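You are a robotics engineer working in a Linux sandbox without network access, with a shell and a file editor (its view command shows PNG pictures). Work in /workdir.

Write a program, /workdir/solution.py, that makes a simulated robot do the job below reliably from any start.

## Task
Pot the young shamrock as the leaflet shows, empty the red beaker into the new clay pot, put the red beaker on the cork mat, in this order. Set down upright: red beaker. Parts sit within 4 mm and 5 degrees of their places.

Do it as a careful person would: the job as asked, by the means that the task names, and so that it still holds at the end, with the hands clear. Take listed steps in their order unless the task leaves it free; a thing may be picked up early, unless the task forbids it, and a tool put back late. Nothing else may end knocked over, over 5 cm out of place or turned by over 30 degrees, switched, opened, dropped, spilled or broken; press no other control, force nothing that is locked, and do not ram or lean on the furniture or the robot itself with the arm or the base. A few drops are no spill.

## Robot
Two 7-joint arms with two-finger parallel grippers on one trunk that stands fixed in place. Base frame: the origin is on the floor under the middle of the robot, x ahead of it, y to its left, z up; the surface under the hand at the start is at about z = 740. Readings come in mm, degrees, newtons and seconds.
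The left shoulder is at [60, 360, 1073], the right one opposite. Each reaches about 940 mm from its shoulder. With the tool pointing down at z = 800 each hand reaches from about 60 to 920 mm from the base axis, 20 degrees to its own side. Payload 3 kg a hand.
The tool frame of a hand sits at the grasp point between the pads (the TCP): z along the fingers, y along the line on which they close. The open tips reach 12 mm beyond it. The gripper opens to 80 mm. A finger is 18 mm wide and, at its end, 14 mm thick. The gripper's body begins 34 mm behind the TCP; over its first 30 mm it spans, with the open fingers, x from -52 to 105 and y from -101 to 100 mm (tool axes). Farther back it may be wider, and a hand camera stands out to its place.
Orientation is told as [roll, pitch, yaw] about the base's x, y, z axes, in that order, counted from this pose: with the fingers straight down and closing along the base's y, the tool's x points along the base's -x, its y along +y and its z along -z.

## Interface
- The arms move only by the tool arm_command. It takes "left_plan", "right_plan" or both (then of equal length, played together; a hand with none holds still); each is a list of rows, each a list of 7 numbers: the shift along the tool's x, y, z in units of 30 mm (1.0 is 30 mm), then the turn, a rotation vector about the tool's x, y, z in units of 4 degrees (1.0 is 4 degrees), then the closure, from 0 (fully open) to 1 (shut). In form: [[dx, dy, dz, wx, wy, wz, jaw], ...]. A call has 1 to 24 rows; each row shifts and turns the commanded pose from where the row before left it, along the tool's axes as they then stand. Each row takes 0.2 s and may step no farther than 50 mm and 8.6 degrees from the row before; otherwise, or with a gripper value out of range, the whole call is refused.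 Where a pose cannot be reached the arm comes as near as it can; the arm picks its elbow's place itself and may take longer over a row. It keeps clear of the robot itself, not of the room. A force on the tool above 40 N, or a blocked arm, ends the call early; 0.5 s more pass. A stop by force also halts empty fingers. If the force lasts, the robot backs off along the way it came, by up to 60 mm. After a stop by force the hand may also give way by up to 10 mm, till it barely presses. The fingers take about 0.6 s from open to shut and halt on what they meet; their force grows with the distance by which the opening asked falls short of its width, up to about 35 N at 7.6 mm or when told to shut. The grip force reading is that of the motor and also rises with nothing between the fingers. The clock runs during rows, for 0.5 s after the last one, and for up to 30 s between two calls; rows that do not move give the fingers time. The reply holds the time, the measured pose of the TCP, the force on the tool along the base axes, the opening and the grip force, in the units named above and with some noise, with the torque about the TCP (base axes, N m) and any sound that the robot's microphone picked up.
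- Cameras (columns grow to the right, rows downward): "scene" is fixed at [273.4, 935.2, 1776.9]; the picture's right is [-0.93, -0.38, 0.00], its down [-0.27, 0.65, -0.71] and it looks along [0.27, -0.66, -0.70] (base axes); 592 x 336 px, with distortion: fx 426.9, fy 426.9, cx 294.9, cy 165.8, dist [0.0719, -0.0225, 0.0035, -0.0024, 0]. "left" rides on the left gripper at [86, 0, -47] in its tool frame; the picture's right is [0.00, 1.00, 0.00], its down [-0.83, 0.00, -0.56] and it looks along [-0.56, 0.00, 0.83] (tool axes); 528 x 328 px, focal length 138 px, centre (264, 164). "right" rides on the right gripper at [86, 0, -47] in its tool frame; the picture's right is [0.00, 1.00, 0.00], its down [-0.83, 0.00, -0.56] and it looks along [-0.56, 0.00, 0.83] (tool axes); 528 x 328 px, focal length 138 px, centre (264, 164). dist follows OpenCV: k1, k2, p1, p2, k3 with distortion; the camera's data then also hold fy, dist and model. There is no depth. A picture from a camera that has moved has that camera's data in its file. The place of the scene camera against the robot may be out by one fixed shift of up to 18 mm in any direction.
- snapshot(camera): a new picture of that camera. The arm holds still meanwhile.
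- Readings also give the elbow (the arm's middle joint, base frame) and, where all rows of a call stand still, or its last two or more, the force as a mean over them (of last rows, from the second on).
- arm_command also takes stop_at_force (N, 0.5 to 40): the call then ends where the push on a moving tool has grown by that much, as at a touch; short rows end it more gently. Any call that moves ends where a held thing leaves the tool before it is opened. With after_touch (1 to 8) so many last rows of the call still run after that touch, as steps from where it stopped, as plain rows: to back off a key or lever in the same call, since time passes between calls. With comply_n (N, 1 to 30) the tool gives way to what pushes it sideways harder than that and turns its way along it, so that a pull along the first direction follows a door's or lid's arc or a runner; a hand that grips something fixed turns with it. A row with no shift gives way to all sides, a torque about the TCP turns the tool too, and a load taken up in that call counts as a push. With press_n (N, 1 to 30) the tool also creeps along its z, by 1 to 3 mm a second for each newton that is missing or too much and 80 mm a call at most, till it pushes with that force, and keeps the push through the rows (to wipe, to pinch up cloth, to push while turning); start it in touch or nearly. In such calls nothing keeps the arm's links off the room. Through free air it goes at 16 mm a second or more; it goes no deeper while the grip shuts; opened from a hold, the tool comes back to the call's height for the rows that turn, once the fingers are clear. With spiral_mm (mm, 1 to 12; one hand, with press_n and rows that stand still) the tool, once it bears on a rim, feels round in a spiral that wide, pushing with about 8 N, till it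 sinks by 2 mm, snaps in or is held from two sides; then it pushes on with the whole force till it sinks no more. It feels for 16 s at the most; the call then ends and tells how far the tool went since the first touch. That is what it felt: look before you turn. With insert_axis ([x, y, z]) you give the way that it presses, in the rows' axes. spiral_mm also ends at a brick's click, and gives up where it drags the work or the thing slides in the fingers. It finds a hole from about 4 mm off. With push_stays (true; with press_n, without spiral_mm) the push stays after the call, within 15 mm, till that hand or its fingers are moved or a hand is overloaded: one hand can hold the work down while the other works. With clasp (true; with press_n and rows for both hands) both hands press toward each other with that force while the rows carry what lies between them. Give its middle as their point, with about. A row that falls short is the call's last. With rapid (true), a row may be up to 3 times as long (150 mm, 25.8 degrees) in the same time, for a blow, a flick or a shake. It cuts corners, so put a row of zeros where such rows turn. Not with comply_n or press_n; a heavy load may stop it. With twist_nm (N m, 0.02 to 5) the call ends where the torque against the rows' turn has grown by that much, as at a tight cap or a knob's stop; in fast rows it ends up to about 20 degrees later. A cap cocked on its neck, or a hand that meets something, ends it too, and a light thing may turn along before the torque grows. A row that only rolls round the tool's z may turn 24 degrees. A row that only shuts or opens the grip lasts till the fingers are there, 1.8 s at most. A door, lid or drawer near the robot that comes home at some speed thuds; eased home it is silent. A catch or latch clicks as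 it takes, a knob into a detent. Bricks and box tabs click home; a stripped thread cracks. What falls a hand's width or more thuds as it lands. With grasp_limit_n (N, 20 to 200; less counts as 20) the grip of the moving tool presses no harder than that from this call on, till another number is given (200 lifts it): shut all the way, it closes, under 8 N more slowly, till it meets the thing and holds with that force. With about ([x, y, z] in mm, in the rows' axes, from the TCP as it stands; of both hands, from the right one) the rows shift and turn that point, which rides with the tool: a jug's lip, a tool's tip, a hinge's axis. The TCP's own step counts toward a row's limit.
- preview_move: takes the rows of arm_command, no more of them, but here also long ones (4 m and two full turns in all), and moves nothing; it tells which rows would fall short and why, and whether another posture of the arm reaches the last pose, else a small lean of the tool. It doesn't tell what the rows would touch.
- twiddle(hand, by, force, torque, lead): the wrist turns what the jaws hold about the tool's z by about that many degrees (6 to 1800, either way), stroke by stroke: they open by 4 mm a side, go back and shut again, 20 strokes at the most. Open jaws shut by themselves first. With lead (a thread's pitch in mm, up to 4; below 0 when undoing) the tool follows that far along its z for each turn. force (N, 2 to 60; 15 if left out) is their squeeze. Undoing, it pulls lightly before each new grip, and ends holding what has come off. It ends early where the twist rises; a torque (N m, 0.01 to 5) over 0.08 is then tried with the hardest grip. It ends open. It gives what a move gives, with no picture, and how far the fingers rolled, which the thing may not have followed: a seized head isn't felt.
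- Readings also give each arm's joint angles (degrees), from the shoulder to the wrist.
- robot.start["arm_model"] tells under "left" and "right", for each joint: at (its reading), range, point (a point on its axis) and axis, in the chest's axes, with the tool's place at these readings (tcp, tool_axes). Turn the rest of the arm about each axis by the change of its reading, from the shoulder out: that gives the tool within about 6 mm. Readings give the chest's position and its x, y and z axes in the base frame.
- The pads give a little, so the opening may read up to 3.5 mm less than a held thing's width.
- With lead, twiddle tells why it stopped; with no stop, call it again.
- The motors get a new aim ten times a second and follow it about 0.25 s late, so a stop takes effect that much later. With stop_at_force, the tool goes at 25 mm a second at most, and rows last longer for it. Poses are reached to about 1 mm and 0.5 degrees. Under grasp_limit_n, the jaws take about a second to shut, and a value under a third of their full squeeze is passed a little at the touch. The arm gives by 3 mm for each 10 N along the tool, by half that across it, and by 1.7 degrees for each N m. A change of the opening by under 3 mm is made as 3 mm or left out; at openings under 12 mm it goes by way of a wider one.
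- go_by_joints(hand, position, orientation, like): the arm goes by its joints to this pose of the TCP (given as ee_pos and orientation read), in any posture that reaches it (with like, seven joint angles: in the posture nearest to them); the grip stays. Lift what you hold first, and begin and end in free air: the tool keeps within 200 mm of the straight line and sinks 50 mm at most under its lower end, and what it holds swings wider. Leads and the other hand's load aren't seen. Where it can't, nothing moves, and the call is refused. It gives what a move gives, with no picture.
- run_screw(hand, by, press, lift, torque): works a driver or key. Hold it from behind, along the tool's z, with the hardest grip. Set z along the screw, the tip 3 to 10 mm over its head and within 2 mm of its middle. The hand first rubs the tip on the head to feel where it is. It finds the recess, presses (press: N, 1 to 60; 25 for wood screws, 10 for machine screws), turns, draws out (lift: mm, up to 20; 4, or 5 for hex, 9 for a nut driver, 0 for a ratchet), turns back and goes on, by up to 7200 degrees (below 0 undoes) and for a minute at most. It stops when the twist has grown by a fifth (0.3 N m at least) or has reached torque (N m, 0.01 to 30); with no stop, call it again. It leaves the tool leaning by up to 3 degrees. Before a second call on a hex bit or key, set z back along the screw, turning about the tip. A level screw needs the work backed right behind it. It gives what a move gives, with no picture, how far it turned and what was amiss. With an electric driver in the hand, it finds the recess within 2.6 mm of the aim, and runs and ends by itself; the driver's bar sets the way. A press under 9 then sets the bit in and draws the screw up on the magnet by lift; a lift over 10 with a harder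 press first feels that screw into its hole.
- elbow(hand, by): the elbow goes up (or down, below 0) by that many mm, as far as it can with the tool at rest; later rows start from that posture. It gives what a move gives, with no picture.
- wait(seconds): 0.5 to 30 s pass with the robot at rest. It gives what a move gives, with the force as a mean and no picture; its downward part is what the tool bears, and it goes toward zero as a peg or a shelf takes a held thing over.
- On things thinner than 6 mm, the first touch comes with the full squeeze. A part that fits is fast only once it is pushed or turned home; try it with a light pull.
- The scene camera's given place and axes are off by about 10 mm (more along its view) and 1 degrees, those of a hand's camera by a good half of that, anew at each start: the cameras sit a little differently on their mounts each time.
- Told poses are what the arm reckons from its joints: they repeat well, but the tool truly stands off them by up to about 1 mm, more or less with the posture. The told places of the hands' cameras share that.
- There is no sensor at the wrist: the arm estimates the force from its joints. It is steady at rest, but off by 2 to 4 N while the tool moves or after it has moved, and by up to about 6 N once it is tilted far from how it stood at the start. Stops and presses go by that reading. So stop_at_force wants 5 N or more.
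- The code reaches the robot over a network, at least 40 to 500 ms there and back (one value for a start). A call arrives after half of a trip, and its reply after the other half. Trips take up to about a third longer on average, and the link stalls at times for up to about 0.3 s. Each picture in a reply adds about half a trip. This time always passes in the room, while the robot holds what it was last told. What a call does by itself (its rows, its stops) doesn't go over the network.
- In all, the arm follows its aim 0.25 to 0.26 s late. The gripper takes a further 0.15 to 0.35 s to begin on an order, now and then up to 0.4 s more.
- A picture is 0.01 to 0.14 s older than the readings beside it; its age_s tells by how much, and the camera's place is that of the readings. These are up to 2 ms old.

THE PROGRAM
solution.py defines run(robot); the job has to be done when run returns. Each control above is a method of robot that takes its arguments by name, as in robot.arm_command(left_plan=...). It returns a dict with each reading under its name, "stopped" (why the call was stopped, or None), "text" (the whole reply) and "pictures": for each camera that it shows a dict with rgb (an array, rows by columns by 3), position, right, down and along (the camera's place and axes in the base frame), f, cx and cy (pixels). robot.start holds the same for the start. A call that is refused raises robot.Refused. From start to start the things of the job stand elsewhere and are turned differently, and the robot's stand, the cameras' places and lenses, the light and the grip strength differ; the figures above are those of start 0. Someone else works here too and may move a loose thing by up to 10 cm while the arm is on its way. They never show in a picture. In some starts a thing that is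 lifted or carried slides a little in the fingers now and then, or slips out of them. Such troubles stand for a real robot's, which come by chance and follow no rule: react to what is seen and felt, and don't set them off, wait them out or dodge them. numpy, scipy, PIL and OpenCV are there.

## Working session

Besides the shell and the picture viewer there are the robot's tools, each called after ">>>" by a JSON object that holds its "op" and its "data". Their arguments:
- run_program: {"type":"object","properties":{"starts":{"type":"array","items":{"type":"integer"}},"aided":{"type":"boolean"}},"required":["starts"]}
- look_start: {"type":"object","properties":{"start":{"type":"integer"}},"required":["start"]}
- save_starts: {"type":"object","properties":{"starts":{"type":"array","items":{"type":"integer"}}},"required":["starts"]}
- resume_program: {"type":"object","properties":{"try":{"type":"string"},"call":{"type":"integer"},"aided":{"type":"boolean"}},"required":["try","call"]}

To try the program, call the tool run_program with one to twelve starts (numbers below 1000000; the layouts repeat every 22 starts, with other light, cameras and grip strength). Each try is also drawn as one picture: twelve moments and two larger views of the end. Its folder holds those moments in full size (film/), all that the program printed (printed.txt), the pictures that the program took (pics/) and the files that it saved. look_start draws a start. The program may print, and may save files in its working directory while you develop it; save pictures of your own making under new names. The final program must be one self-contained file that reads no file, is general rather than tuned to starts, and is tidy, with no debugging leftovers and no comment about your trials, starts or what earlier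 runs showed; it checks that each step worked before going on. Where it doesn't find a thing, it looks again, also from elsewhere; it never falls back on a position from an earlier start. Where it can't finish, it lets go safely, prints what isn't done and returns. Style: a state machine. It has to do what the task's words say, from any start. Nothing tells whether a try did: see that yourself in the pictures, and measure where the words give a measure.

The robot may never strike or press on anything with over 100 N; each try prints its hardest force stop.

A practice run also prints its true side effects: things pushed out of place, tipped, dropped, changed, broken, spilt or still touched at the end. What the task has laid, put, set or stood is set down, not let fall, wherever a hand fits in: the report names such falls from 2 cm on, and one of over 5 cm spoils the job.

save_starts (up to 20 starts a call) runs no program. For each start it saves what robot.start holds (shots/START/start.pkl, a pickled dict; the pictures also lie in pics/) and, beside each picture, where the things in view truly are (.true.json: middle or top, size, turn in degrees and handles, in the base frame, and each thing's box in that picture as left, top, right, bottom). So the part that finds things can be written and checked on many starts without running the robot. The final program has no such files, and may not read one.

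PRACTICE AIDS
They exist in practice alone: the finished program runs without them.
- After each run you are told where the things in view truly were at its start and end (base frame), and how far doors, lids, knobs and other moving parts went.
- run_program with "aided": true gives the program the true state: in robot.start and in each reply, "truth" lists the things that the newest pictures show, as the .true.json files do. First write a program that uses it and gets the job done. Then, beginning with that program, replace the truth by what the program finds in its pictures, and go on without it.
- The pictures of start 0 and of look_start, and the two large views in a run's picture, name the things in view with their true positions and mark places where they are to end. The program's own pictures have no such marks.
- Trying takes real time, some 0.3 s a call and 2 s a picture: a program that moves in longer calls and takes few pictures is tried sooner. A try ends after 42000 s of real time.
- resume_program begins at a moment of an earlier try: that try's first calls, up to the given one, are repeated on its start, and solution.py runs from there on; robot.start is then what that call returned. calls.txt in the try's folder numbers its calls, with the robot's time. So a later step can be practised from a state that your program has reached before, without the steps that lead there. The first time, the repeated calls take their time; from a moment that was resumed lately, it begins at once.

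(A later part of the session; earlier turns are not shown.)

```bash
cd /workdir; tail -n +151 runs/144_start404/log.txt; cat runs/144_start404/printed.txt | tail; ls runs/144_start404 runs/144_start404/film; python3 /tmp/pc.py 144_start404
```

```text
450.5 #254 SEEN label 0.2 seen (-0.2,-0.1) TRUEMISS (0.0,0.4) z747 tilt0 yaw -92
450.5 #254 choose == soil: beaker right grip0 cost6  (13s cpu)
471.6 #258 confirm v76 beaker True s0.93/136 e(0.0,1.3,-0.1) 
473.6 #260 confirm v77 beaker True s0.99/159 e(0.0,1.0,-0.1) 
475.6 #262 confirm v78 beaker True s0.99/178 e(0.3,0.6,-0.1) 
477.6 #264 confirm v79 beaker True s0.94/202 e(0.3,0.2,-0.1) 
479.7 #266 confirm v80 beaker True s0.88/234 e(-0.1,0.0,-0.2) 
481.7 #268 confirm v81 beaker True s0.86/250 e(-0.0,0.3,-0.2) 
483.5 #270 confirm v82 beaker True s0.87/250 e(0.3,0.1,-0.2) 
485.3 #272 confirm v83 beaker True s0.89/189 e(0.2,0.6,-0.2) 
489.8 #276 weigh_up v84 True o53.8 priore(-0.2,0.6,-0.1) s1.00/21 e(-0.2,0.6,-0.1) 
489.8 #276 grasp open 53.8 -> carry intool [ 0.1  0.8 -0.2] 
505.4 #278 weigh_up v85 True o53.8 priore(0.3,0.4,0.2) s1.00/21 e(0.3,0.4,0.2) 
521.0 #279 POUR (60, -90, 65) az 3 plant-rel 60 e(-0.4,0.5,-0.8) e(0.2,0.2,0.2) TRUEMISS (0.5,-1.0) z784 tilt0
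526.1 #281 weigh_up v86 True o53.3 priore(0.5,0.4,0.5 t80/80) s1.00/21 e(0.5,0.4,0.5 t80/80) 
529.9 #283 weigh_up v87 True o53.6 priore(0.3,0.2,0.4 t100/100) s1.00/21 e(0.3,0.2,0.4 t100/100) 
533.0 #285 weigh_up v88 True o53.3 priore(0.2,0.8,1.1 t107/108) s1.00/21 e(0.2,0.8,1.1 t107/108) 
536.2 #287 weigh_up v89 True o53.3 priore(0.0,0.2,0.4 t115/115) s0.64/21 e(0.0,0.2,0.4 t115/115) 
539.4 #289 weigh_up v90 True o53.3 priore(0.1,0.2,0.6 t116/116) s0.95/21 e(0.1,0.2,0.6 t116/116) 
542.5 #291 weigh_up v91 True o53.3 priore(0.2,-0.3,1.3 t118/118) s0.89/21 e(0.2,-0.3,1.3 t118/118) 
545.7 #293 weigh_up v92 True o53.3 priore(0.1,0.8,1.6 t119/119) s0.98/21 e(0.1,0.8,1.6 t119/119) 
548.9 #295 weigh_up v93 True o53.3 priore(0.4,0.4,0.4 t120/120) s0.77/21 e(0.4,0.4,0.4 t120/120) 
559.4 #299 weigh_up v94 True o53.3 priore(0.4,0.3,-0.1) s1.00/21 e(0.4,0.3,-0.1) 
559.4 #299 POURED TRUEMISS (0.5,-1.0) z784 tilt0 TRUEMISS (1.4,0.1) z771 tilt0 TRUEMISS (-0.6,-0.0) z752 tilt0
581.6 #303 weigh_up v95 True o53.0 priore(-0.4,1.7,-3.5 t0/8) s1.00/21 e(-0.5,1.7,1.8 t0/8) 
581.6 #303 carry -> divert 
585.0 #305 weigh_up v96 True o53.0 priore(-1.2,0.1,1.9 t0/7) s1.00/21 e(-1.2,0.1,1.9 t0/7) 
588.3 #307    STOP arm_command stopped in row 7 (right hand): the force on the tool changed by as much as was asked; the 
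589.7 #308 set_down -> carry goal z740 TRUEMISS (-617.6,32.0) z758 tilt7 
590.9 #310 weigh_up v97 True o53.0 priore(-1.6,0.3,1.1 t0/7) s1.00/21 e(-1.6,0.3,1.1 t0/7) 
594.2 #312    STOP arm_command stopped in row 7 (right hand): the force on the tool changed by as much as was asked; the 
595.6 #313 set_down -> carry goal z740 TRUEMISS (-617.0,30.7) z758 tilt8 
596.8 #315 weigh_up v98 True o53.0 priore(-2.1,0.6,1.1 t0/8) s1.00/21 e(-2.1,0.6,1.1 t0/8) 
600.2 #317    STOP arm_command stopped in row 7 (right hand): the force on the tool changed by as much as was asked; the 
601.6 #318 set_down -> carry goal z740 TRUEMISS (-616.7,31.7) z758 tilt7 
602.8 #320 weigh_up v99 True o53.0 priore(-2.1,1.0,1.5 t0/7) s1.00/21 e(-2.1,1.0,1.5 t0/7) 
606.2 #322    STOP arm_command stopped in row 7 (right hand): the force on the tool changed by as much as was asked; the 
607.6 #323 set_down -> carry goal z740 TRUEMISS (-616.7,31.7) z758 tilt7 
608.8 #325 weigh_up v100 True o53.0 priore(-1.7,0.8,2.0 t0/7) s1.00/21 e(-1.7,0.8,2.0 t0/7) 
612.4 #327    STOP arm_command stopped in row 7 (right hand): the force on the tool changed by as much as was asked; the 
613.8 #328 set_down -> carry goal z740 TRUEMISS (-616.7,31.7) z758 tilt7 
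614.9 #330 weigh_up v101 True o53.0 priore(-1.8,0.6,1.9 t0/7) s1.00/21 e(-1.8,0.6,1.9 t0/7) 
618.4 #332    STOP arm_command stopped in row 7 (right hand): the force on the tool changed by as much as was asked; the 
619.6 #333    MOVED beaker [583.0, 120.0, 813.0] [ 9. -5. -3.] yaw 0.0 tilt 1 arm_command tcp [-4.  2. -4.] -> [-4.  2. -4.]
626.1 #338 REL beak g0 o53.0 t7 2.6 -1.5 3.1 > 11.2 -0.7 0.1
626.1 #338 set_down -> check goal z740 TRUEMISS (-610.5,38.2) z740 tilt0 
634.0 #343 examine v102 beaker True s0.96/90 e(0.7,0.2,-0.1) 
634.0 #343 choose == soil: beaker left grip0 cost4  (9s cpu)
652.8 #347 confirm v103 beaker True s0.99/136 e(0.2,-0.4,-0.1) 
654.8 #349 confirm v104 beaker True s0.99/161 e(0.2,0.1,-0.1) 
656.8 #351 confirm v105 beaker True s0.99/180 e(0.2,-0.1,-0.1) 
658.9 #353 confirm v106 beaker True s1.00/207 e(-0.2,-0.2,-0.1) 
660.9 #355 confirm v107 beaker True s0.97/239 e(-0.2,0.0,-0.1) 
662.9 #357 confirm v108 beaker True s0.93/250 e(-0.3,0.0,-0.2) 
664.7 #359 confirm v109 beaker True s0.97/250 e(-0.0,-0.4,-0.2) 
666.5 #361 confirm v110 beaker True s0.78/189 e(-0.3,-0.2,-0.2) 
671.0 #365 weigh_up v111 True o54.1 priore(0.2,-0.3,0.2 t0/1) s1.00/21 e(0.3,-0.3,1.8 t0/1) 
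671.0 #365 grasp open 54.1 -> carry intool [-0.5  0.3 -0.8] 
677.6 #367 weigh_up v112 True o53.8 priore(-0.2,-0.1,1.3 t0/1) s1.00/21 e(-0.2,-0.1,1.3 t0/1) 
683.0 #368 POUR (130, 60, 65) az 74 plant-rel 131 e(-0.4,0.5,-0.8) e(-0.9,-1.5,1.1 t0/1) TRUEMISS (0.5,-1.0) z784 tilt0
688.0 #370 weigh_up v113 True o53.8 priore(-0.0,-1.0,0.7 t80/80) s0.76/21 e(-0.0,-1.0,0.7 t80/80) 
692.0 #372 weigh_up v114 True o53.8 priore(-0.6,-1.3,0.1 t100/100) s0.79/21 e(-0.6,-1.3,0.1 t100/100) 
695.1 #374 weigh_up v115 True o53.8 priore(-0.2,-1.3,-0.1 t108/108) s0.78/21 e(-0.2,-1.3,-0.1 t108/108) 
698.3 #376 weigh_up v116 True o53.8 priore(-0.6,-1.1,0.7 t115/115) s0.81/21 e(-0.6,-1.1,0.7 t115/115) 
701.5 #378 weigh_up v117 True o53.8 priore(-1.4,0.1,0.6 t116/117) s0.67/21 e(-1.4,0.1,0.6 t116/117) 
704.6 #380 weigh_up v118 True o53.8 priore(-0.9,0.3,0.6 t118/118) s0.81/21 e(-0.9,0.3,0.6 t118/118) 
707.8 #382 weigh_up v119 True o53.8 priore(-0.2,-0.5,0.3 t119/119) s0.44/21 e(-0.2,-0.5,0.3 t119/119) 
711.0 #384 weigh_up v120 True o53.8 priore(-0.6,-0.4,0.3 t120/120) s0.55/21 e(-0.6,-0.4,0.3 t120/120) 
714.1 #386 weigh_up v121 True o53.8 priore(-1.1,-0.2,0.6 t121/121) s0.48/21 e(-1.1,-0.2,0.6 t121/121) 
717.5 #388 weigh_up v122 True o53.8 priore(-0.8,0.8,0.1 t122/123) s0.70/21 e(-0.8,0.8,0.1 t122/123) 
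720.6 #390 weigh_up v123 True o53.8 priore(-1.1,0.2,0.3 t124/124) s0.49/21 e(-1.1,0.2,0.3 t124/124) 
723.8 #392 weigh_up v124 True o53.8 priore(-0.4,-0.6,0.1 t125/125) s0.58/21 e(-0.4,-0.6,0.1 t125/125) 
727.0 #394 weigh_up v125 True o53.8 priore(-1.3,0.1,-0.1 t126/126) s0.46/21 e(-1.3,0.1,-0.1 t126/126) 
730.1 #396 weigh_up v126 True o53.8 priore(-0.3,-0.2,0.4 t128/128) s0.79/21 e(-0.3,-0.2,0.4 t128/128) 
733.3 #398 weigh_up v127 True o53.8 priore(-0.4,0.1,0.3 t134/134) s0.62/21 e(-0.4,0.1,0.3 t134/134) 
736.4 #400 weigh_up v128 True o53.3 priore(-0.2,3.0,4.6 t140/140) s0.73/21 e(-1.3,0.6,1.4 t140/140) 
753.2 #405 weigh_up v129 True o53.3 priore(-1.8,-1.8,0.8 t1/0) s1.00/21 e(-1.8,-1.8,0.8 t1/0) 
753.2 #405 POURED TRUEMISS (0.5,-2.0) z784 tilt0 TRUEMISS (1.4,0.1) z771 tilt0 TRUEMISS (-0.6,-0.0) z752 tilt0
753.2 #405 carry -> divert 
756.2 #407 weigh_up v130 True o53.3 priore(-1.1,-1.4,0.0 t0/1) s1.00/21 e(-1.1,-1.4,0.0 t0/1) 
760.5 #409    STOP arm_command stopped in row 10 (left hand): the force on the tool changed by as much as was asked; the 
761.8 #410    MOVED beaker [582.0, 142.0, 810.0] [-10.   9.   0.] yaw -9.0 tilt 0 arm_command tcp [-3. -1. -5.] -> [-3. -1. -5.]
762.9 #411    MOVED beaker [572.0, 151.0, 810.0] [ 5. -9.  0.] yaw 1.0 tilt 0 arm_command tcp [  7. -10.  -5.] -> [  7. -12.  -5.]
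768.5 #415 REL beak g0 o53.3 t0 2.7 -0.7 0.1 > -1.6 -3.2 0.1
768.5 #415 set_down -> check goal z740 TRUEMISS (-640.1,33.6) z740 tilt0 
777.0 #420 examine v131 beaker True s0.90/90 e(-0.6,-0.1,-0.1) 
777.0 #420 choose == beaker: beaker right grip0 cost3  (1s cpu)
786.4 #424 confirm v132 beaker True s1.00/137 e(-0.6,0.3,-0.1) 
788.4 #426 confirm v133 beaker True s1.00/158 e(-0.4,0.3,-0.1) 
790.4 #428 confirm v134 beaker True s0.93/178 e(-0.5,-0.1,-0.2) 
792.4 #430 confirm v135 beaker True s1.00/203 e(-0.6,-0.1,-0.2) 
794.4 #432 confirm v136 beaker True s1.00/233 e(-0.5,0.2,-0.2) 
796.4 #434 confirm v137 beaker True s0.98/250 e(-0.7,0.3,-0.2) 
798.2 #436 confirm v138 beaker True s0.98/250 e(-0.5,-0.0,-0.2) 
800.0 #438 confirm v139 beaker True s0.94/187 e(-0.6,-0.2,-0.2) 
804.5 #442 weigh_up v140 True o53.8 priore(-0.3,0.6,-0.1) s1.00/21 e(-0.3,0.6,-0.1) 
804.5 #442 grasp open 53.8 -> carry intool [ 0.5 -0.1  0.1] 
817.1 #446 weigh_up v141 True o53.8 priore(0.6,0.4,-0.2) s1.00/21 e(0.6,0.4,-0.2) 
829.3 #454 REL beak g0 o53.8 t0 1.4 -0.5 1.1 > 2.4 -0.4 1.1
829.3 #454 set_down -> check goal z745 TRUEMISS (2.2,0.4) z746 tilt0 
837.1 #459 confirm v142 mat True s0.99/123 e(0.6,0.2,-0.5 y0) 
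837.1 #459 examine v142 beaker True s0.82/89 e(0.5,0.4,-1.1) 
837.1 #459 SEEN beaker 2.0  TRUEMISS (2.2,0.4) z746 tilt0 yaw -92
840.3 #461 confirm v143 stand True s1.00/137 e(-0.0,0.2,0.1 y-0) 
840.3 #461 examine v143 shamrock True 0.98 e(-0.1,0.6,0.0 y-0) 
862.8 #474 END todo [] [] sauc (-0.6,-0.0) z746 tilt0 pot (-0.6,-0.0) z752 tilt0 drai (1.4,1.1) z759 tilt0 coir (1.4,0.1) z771 tilt0 sham (0.5,-2.0) z784 tilt0 labe (0.0,0.4) z747 tilt0 beak (2.2,0.4) z746 tilt0
runs/144_start404:
calls.txt
film
film.png
log.txt
pics
printed.txt
solution.py
v001.pkl
v002.pkl
v003.pkl
v004.pkl
v005.pkl
v006.pkl
v007.pkl
v008.pkl
v009.pkl
v010.pkl
v011.pkl
v012.pkl
v013.pkl
v014.pkl
v015.pkl
v016.pkl
v017.pkl
v018.pkl
v019.pkl
v020.pkl
v021.pkl
v022.pkl
v023.pkl
v024.pkl
v025.pkl
v026.pkl
v027.pkl
v028.pkl
v029.pkl
v030.pkl
v031.pkl
v032.pkl
v033.pkl
v034.pkl
v035.pkl
v036.pkl
v037.pkl
v038.pkl
v039.pkl
v040.pkl
v041.pkl
v042.pkl
v043.pkl
v044.pkl
v045.pkl
v046.pkl
v047.pkl
v048.pkl
v049.pkl
v050.pkl
v051.pkl
v052.pkl
v053.pkl
v054.pkl
v055.pkl
v056.pkl
v057.pkl
v058.pkl
v059.pkl
v060.pkl
v061.pkl
v062.pkl
v063.pkl
v064.pkl
v065.pkl
v066.pkl
v067.pkl
v068.pkl
v069.pkl
v070.pkl
v071.pkl
v072.pkl
v073.pkl
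v074.pkl
v075.pkl
v076.pkl
v077.pkl
v078.pkl
v079.pkl
v080.pkl
v081.pkl
v082.pkl
v083.pkl
v084.pkl
v085.pkl
v086.pkl
v087.pkl
v088.pkl
v089.pkl
v090.pkl
v091.pkl
v092.pkl
v093.pkl
v094.pkl
v095.pkl
v096.pkl
v097.pkl
v098.pkl
v099.pkl
v100.pkl
v101.pkl
v102.pkl
v103.pkl
v104.pkl
v105.pkl
v106.pkl
v107.pkl
v108.pkl
v109.pkl
v110.pkl
v111.pkl
v112.pkl
v113.pkl
v114.pkl
v115.pkl
v116.pkl
v117.pkl
v118.pkl
v119.pkl
v120.pkl
v121.pkl
v122.pkl
v123.pkl
v124.pkl
v125.pkl
v126.pkl
v127.pkl
v128.pkl
v129.pkl
v130.pkl
v131.pkl
v132.pkl
v133.pkl
v134.pkl
v135.pkl
v136.pkl
v137.pkl
v138.pkl
v139.pkl
v140.pkl
v141.pkl
v142.pkl
v143.pkl
v144.pkl
v145.pkl
v146.pkl

runs/144_start404/film:
00_0s.png
01_24s.png
02_85s.png
03_111s.png
04_141s.png
05_200s.png
06_257s.png
07_361s.png
08_450s.png
09_571s.png
10_786s.png
11_863s.png
144_start404
   POUR (60, -90, 65) az 3 plant-rel 60 e(-
   v86 tilt 80 plant [659 -74] y-57 pot [660 -73]  err(tool) [ 0  0 -1]  lip r64 z122 rel353  gap beaker 18 hand 31
   v87 tilt 100 plant [659 -74] y-57 pot [660 -73]  err(tool) [0 0 0]  lip r61 z94 rel355  gap beaker 12 hand 14
   v88 tilt 107 plant [659 -74] y-57 pot [660 -73]  err(tool) [ 0 -1 -1]  lip r63 z98 rel354  gap beaker 11 hand 15
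   v89 tilt 115 plant [659 -74] y-57 pot [660 -73]  err(tool) [0 0 0]  lip r63 z100 rel355  gap beaker 9 hand 13
   v90 tilt 116 plant [659 -74] y-57 pot [660 -73]  err(tool) [ 0 -1  0]  lip r63 z101 rel26  gap beaker 10 hand 13
   v91 tilt 118 plant [659 -74] y-57 pot [660 -73]  err(tool) [ 1 -1  0]  lip r64 z100 rel60  gap beaker 11 hand 14
   v92 tilt 119 plant [659 -74] y-57 pot [660 -73]  err(tool) [ 0 -2 -1]  lip r64 z101 rel26  gap beaker 10 hand 12
   v93 tilt 120 plant [659 -74] y-57 pot [660 -73]  err(tool) [0 0 0]  lip r66 z103 rel355  gap beaker 11 hand 14
   v94 tilt 0 plant [659 -74] y-57 pot [660 -73]  err(tool) [0 0 0]  lip r108 z249 rel5  gap beaker 58 hand 40
   POUR (130, 60, 65) az 74 plant-rel 131 e
   v113 tilt 80 plant [659 -74] y-57 pot [660 -73]  err(tool) [-1  0  1]  lip r67 z121 rel196  gap beaker 20 hand 39
   v114 tilt 100 plant [659 -74] y-57 pot [660 -73]  err(tool) [-1  0  1]  lip r64 z94 rel196  gap beaker 14 hand 16
   v115 tilt 108 plant [659 -74] y-57 pot [660 -73]  err(tool) [-1  0  1]  lip r66 z97 rel195  gap beaker 14 hand 14
   v116 tilt 115 plant [659 -74] y-57 pot [660 -73]  err(tool) [0 1 1]  lip r66 z101 rel196  gap beaker 13 hand 13
   v117 tilt 116 plant [659 -74] y-57 pot [660 -73]  err(tool) [0 0 1]  lip r65 z100 rel162  gap beaker 12 hand 14
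   v118 tilt 118 plant [659 -74] y-57 pot [660 -73]  err(tool) [0 0 1]  lip r65 z101 rel130  gap beaker 12 hand 14
   v119 tilt 119 plant [659 -74] y-57 pot [660 -73]  err(tool) [0 0 0]  lip r66 z103 rel163  gap beaker 13 hand 14
   v120 tilt 120 plant [659 -74] y-57 pot [660 -73]  err(tool) [0 0 1]  lip r67 z103 rel196  gap beaker 12 hand 13
   v121 tilt 121 plant [659 -74] y-57 pot [660 -73]  err(tool) [0 0 1]  lip r66 z104 rel163  gap beaker 12 hand 14
   v122 tilt 122 plant [658 -74] y-57 pot [660 -73]  err(tool) [ 0 -1  1]  lip r65 z106 rel129  gap beaker 13 hand 12
   v123 tilt 124 plant [658 -74] y-57 pot [660 -73]  err(tool) [0 0 1]  lip r68 z107 rel163  gap beaker 12 hand 13
   v124 tilt 125 plant [658 -74] y-57 pot [660 -73]  err(tool) [0 0 1]  lip r69 z108 rel196  gap beaker 12 hand 12
   v125 tilt 126 plant [658 -74] y-57 pot [660 -73]  err(tool) [ 0 -1  1]  lip r67 z111 rel162  gap beaker 13 hand 12
   v126 tilt 128 plant [658 -74] y-57 pot [660 -73]  err(tool) [0 0 0]  lip r68 z112 rel131  gap beaker 14 hand 13
   v127 tilt 134 plant [658 -74] y-57 pot [660 -73]  err(tool) [0 0 0]  lip r71 z118 rel132  gap beaker 14 hand 13
   v128 tilt 140 plant [658 -74] y-57 pot [660 -73]  err(tool) [5 0 2]  lip r70 z120 rel131  gap beaker 10 hand 11
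   v129 tilt 1 plant [658 -74] y-57 pot [660 -73]  err(tool) [-1 -1  2]  lip r149 z289 rel203  gap beaker 60 hand 60
```

```bash
cd /workdir; cat /tmp/pc.py; cat show.py
```

```text
import sys; sys.path.insert(0,'/workdir')
from show import *
import re
def go(r):
    L=open(glob.glob('/workdir/runs/%s/log.txt'%r)[0]).read().split('\n'); on=False; vs=[]
    for l in L:
        if ' POUR (' in l: on=True; print('  ',l[l.find('POUR'):][:40])
        m=re.search(r'weigh_up v(\d+)',l)
        if on and m:
            v=vload(r,m[1]); T=v.truth; B=v.load['beaker']; t=T['beaker']; e=np.array(t['centre'])-apply(B,UP[None]*70)[0]
            Bt=shifted(B,e); P=upright(*T['shamrock']['centre'][:2],784,T['shamrock']['yaw']); W=World({'shamrock':P})
            rim=apply(Bt,ring(29.4,139.7)); lip=rim[rim[:,2].argmin()]-(*T['pot']['centre'][:2],751.5)
            print('   v%s tilt %.0f plant %s y%d pot %s  err(tool) %s  lip r%.0f z%.0f rel%.0f  gap beaker %.0f hand %.0f'%(m[1],tilt_of(B),np.array(T['shamrock']['centre'][:2],int),T['shamrock']['yaw'],np.array(T['pot']['centre'][:2],int),np.round(e@v.tool[:3,:3]).astype(int),np.hypot(*lip[:2]),lip[2],(bearing(lip)-T['shamrock']['yaw'])%360,W.distance(apply(Bt,SHAPES['beaker'].skin),table=False).min(),W.distance(apply(v.tool,gripper_points(53)),table=False).min()))
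        if 'POURED' in l: on=False
for r in sys.argv[1:]: print(r); go(r)
# show.py run  v1:name[,name] v2:... -> tmp/a.png
import sys,glob,pickle; sys.path.insert(0,'/workdir')
for m in sorted(glob.glob('/workdir/src/*.py')): exec(open(m).read())
from tools import up,save,sheet
tilt_of=lambda p:np.degrees(np.arccos(np.clip(p[2,2],-1,1)))
def vload(run,i):
    d=pickle.load(open(sorted(glob.glob('/workdir/runs/%s*/v%03d.pkl'%(run,int(i))),key=len)[0],'rb')); c=Camera(); c.mount=d['mount']; c.white=d['white']
    T=d['told']; v=View(dict(rgb=d['rgb'],position=T[:3,3],right=T[:3,0],down=T[:3,1],along=T[:3,2],f=d['f'],cx=d['c'][0]+.5,cy=d['c'][1]+.5),c,d['tool'],d['opening'],World(d['load']))
    v.world=World(d['world']); v.world.update(v.load); v.truth=d['truth']; v.side=d['side']; return v
def overlay(v,W,names,k=2,crop=None):
    im=up(np.clip((v.rgb/255)**.75*255,0,255).astype(np.uint8),k).copy(); allu=[]
    for n in names:
        X,u,N=v.outline(n,W[n],W if n not in v.load else v.load); s,ok=v.edges(n,u,N,1.5); allu.append(v.project(apply(W[n],SHAPES[n].skin)))
        for p,o,t in zip(u,ok,s): cv2.circle(im,tuple(np.rint((p+.5)*k-.5).astype(int).tolist()),0 if k<3 else 1,(0,255,0) if o and abs(t)<.9 else (255,0,255),-1)
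    if crop and allu:
        c=np.clip(np.median(allu[0],axis=0),crop,(528-crop,328-crop)).astype(int); im=im[(c[1]-crop)*k:(c[1]+crop)*k,(c[0]-crop)*k:(c[0]+crop)*k]
    return np.ascontiguousarray(im[::-1,::-1])
ALIAS={k[:4]:k for k in SHAPES}
if __name__=='__main__':
    ims=[]; k=1; crop=None; cols=3
    for a in sys.argv[1:]:
        if a.startswith('k='): k=int(a[2:])
        elif a.startswith('crop='): crop=int(a[5:])
        elif a.startswith('cols='): cols=int(a[5:])
        elif '_' in a: run=a
        else:
            i,_,n=a.partition(':'); v=vload(run,i); ims.append(overlay(v,v.world,[ALIAS[x] for x in n.split(',') if x],k,crop))
    save('/workdir/tmp/a.png',sheet(ims,min(cols,len(ims))))
```

View /workdir/runs/144_start404/film.png

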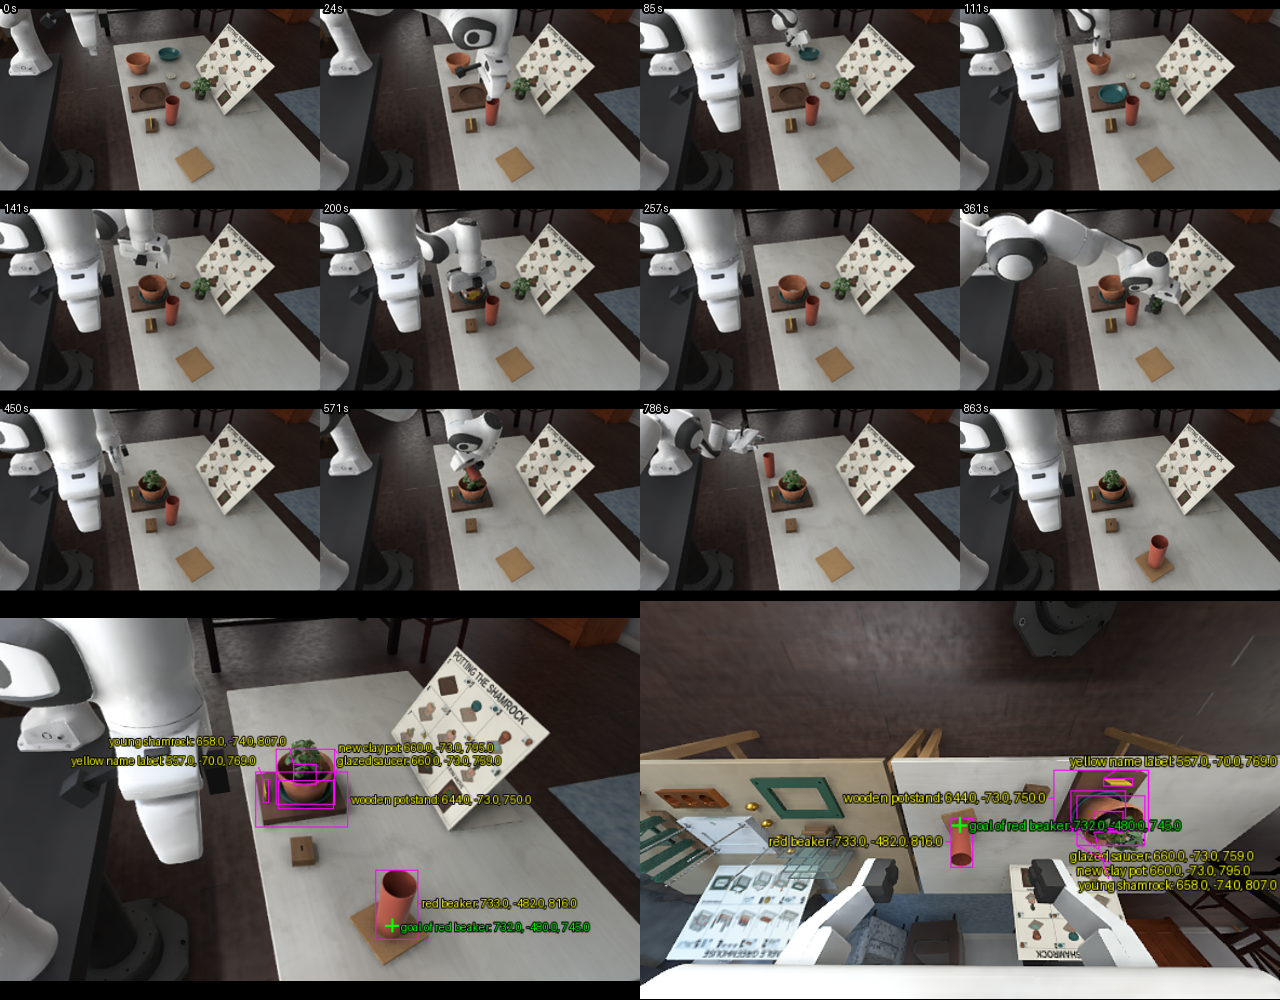

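```bash
cd /workdir; python3 show.py cols=3 k=1 144_start404 93: 94: 95: 111: 128: 143: ; sed -n 296,308p runs/144_start404/calls.txt | cut -c1-200
```

```text
296 550.6 s wait
297 555.0 s arm_command
298 559.4 s arm_command
299 559.5 s snapshot
300 571.2 s arm_command
301 576.4 s arm_command
302 581.6 s arm_command
303 581.7 s snapshot
304 585.0 s arm_command
305 585.1 s snapshot
306 586.2 s arm_command
307 588.3 s arm_command
308 589.7 s arm_command
```

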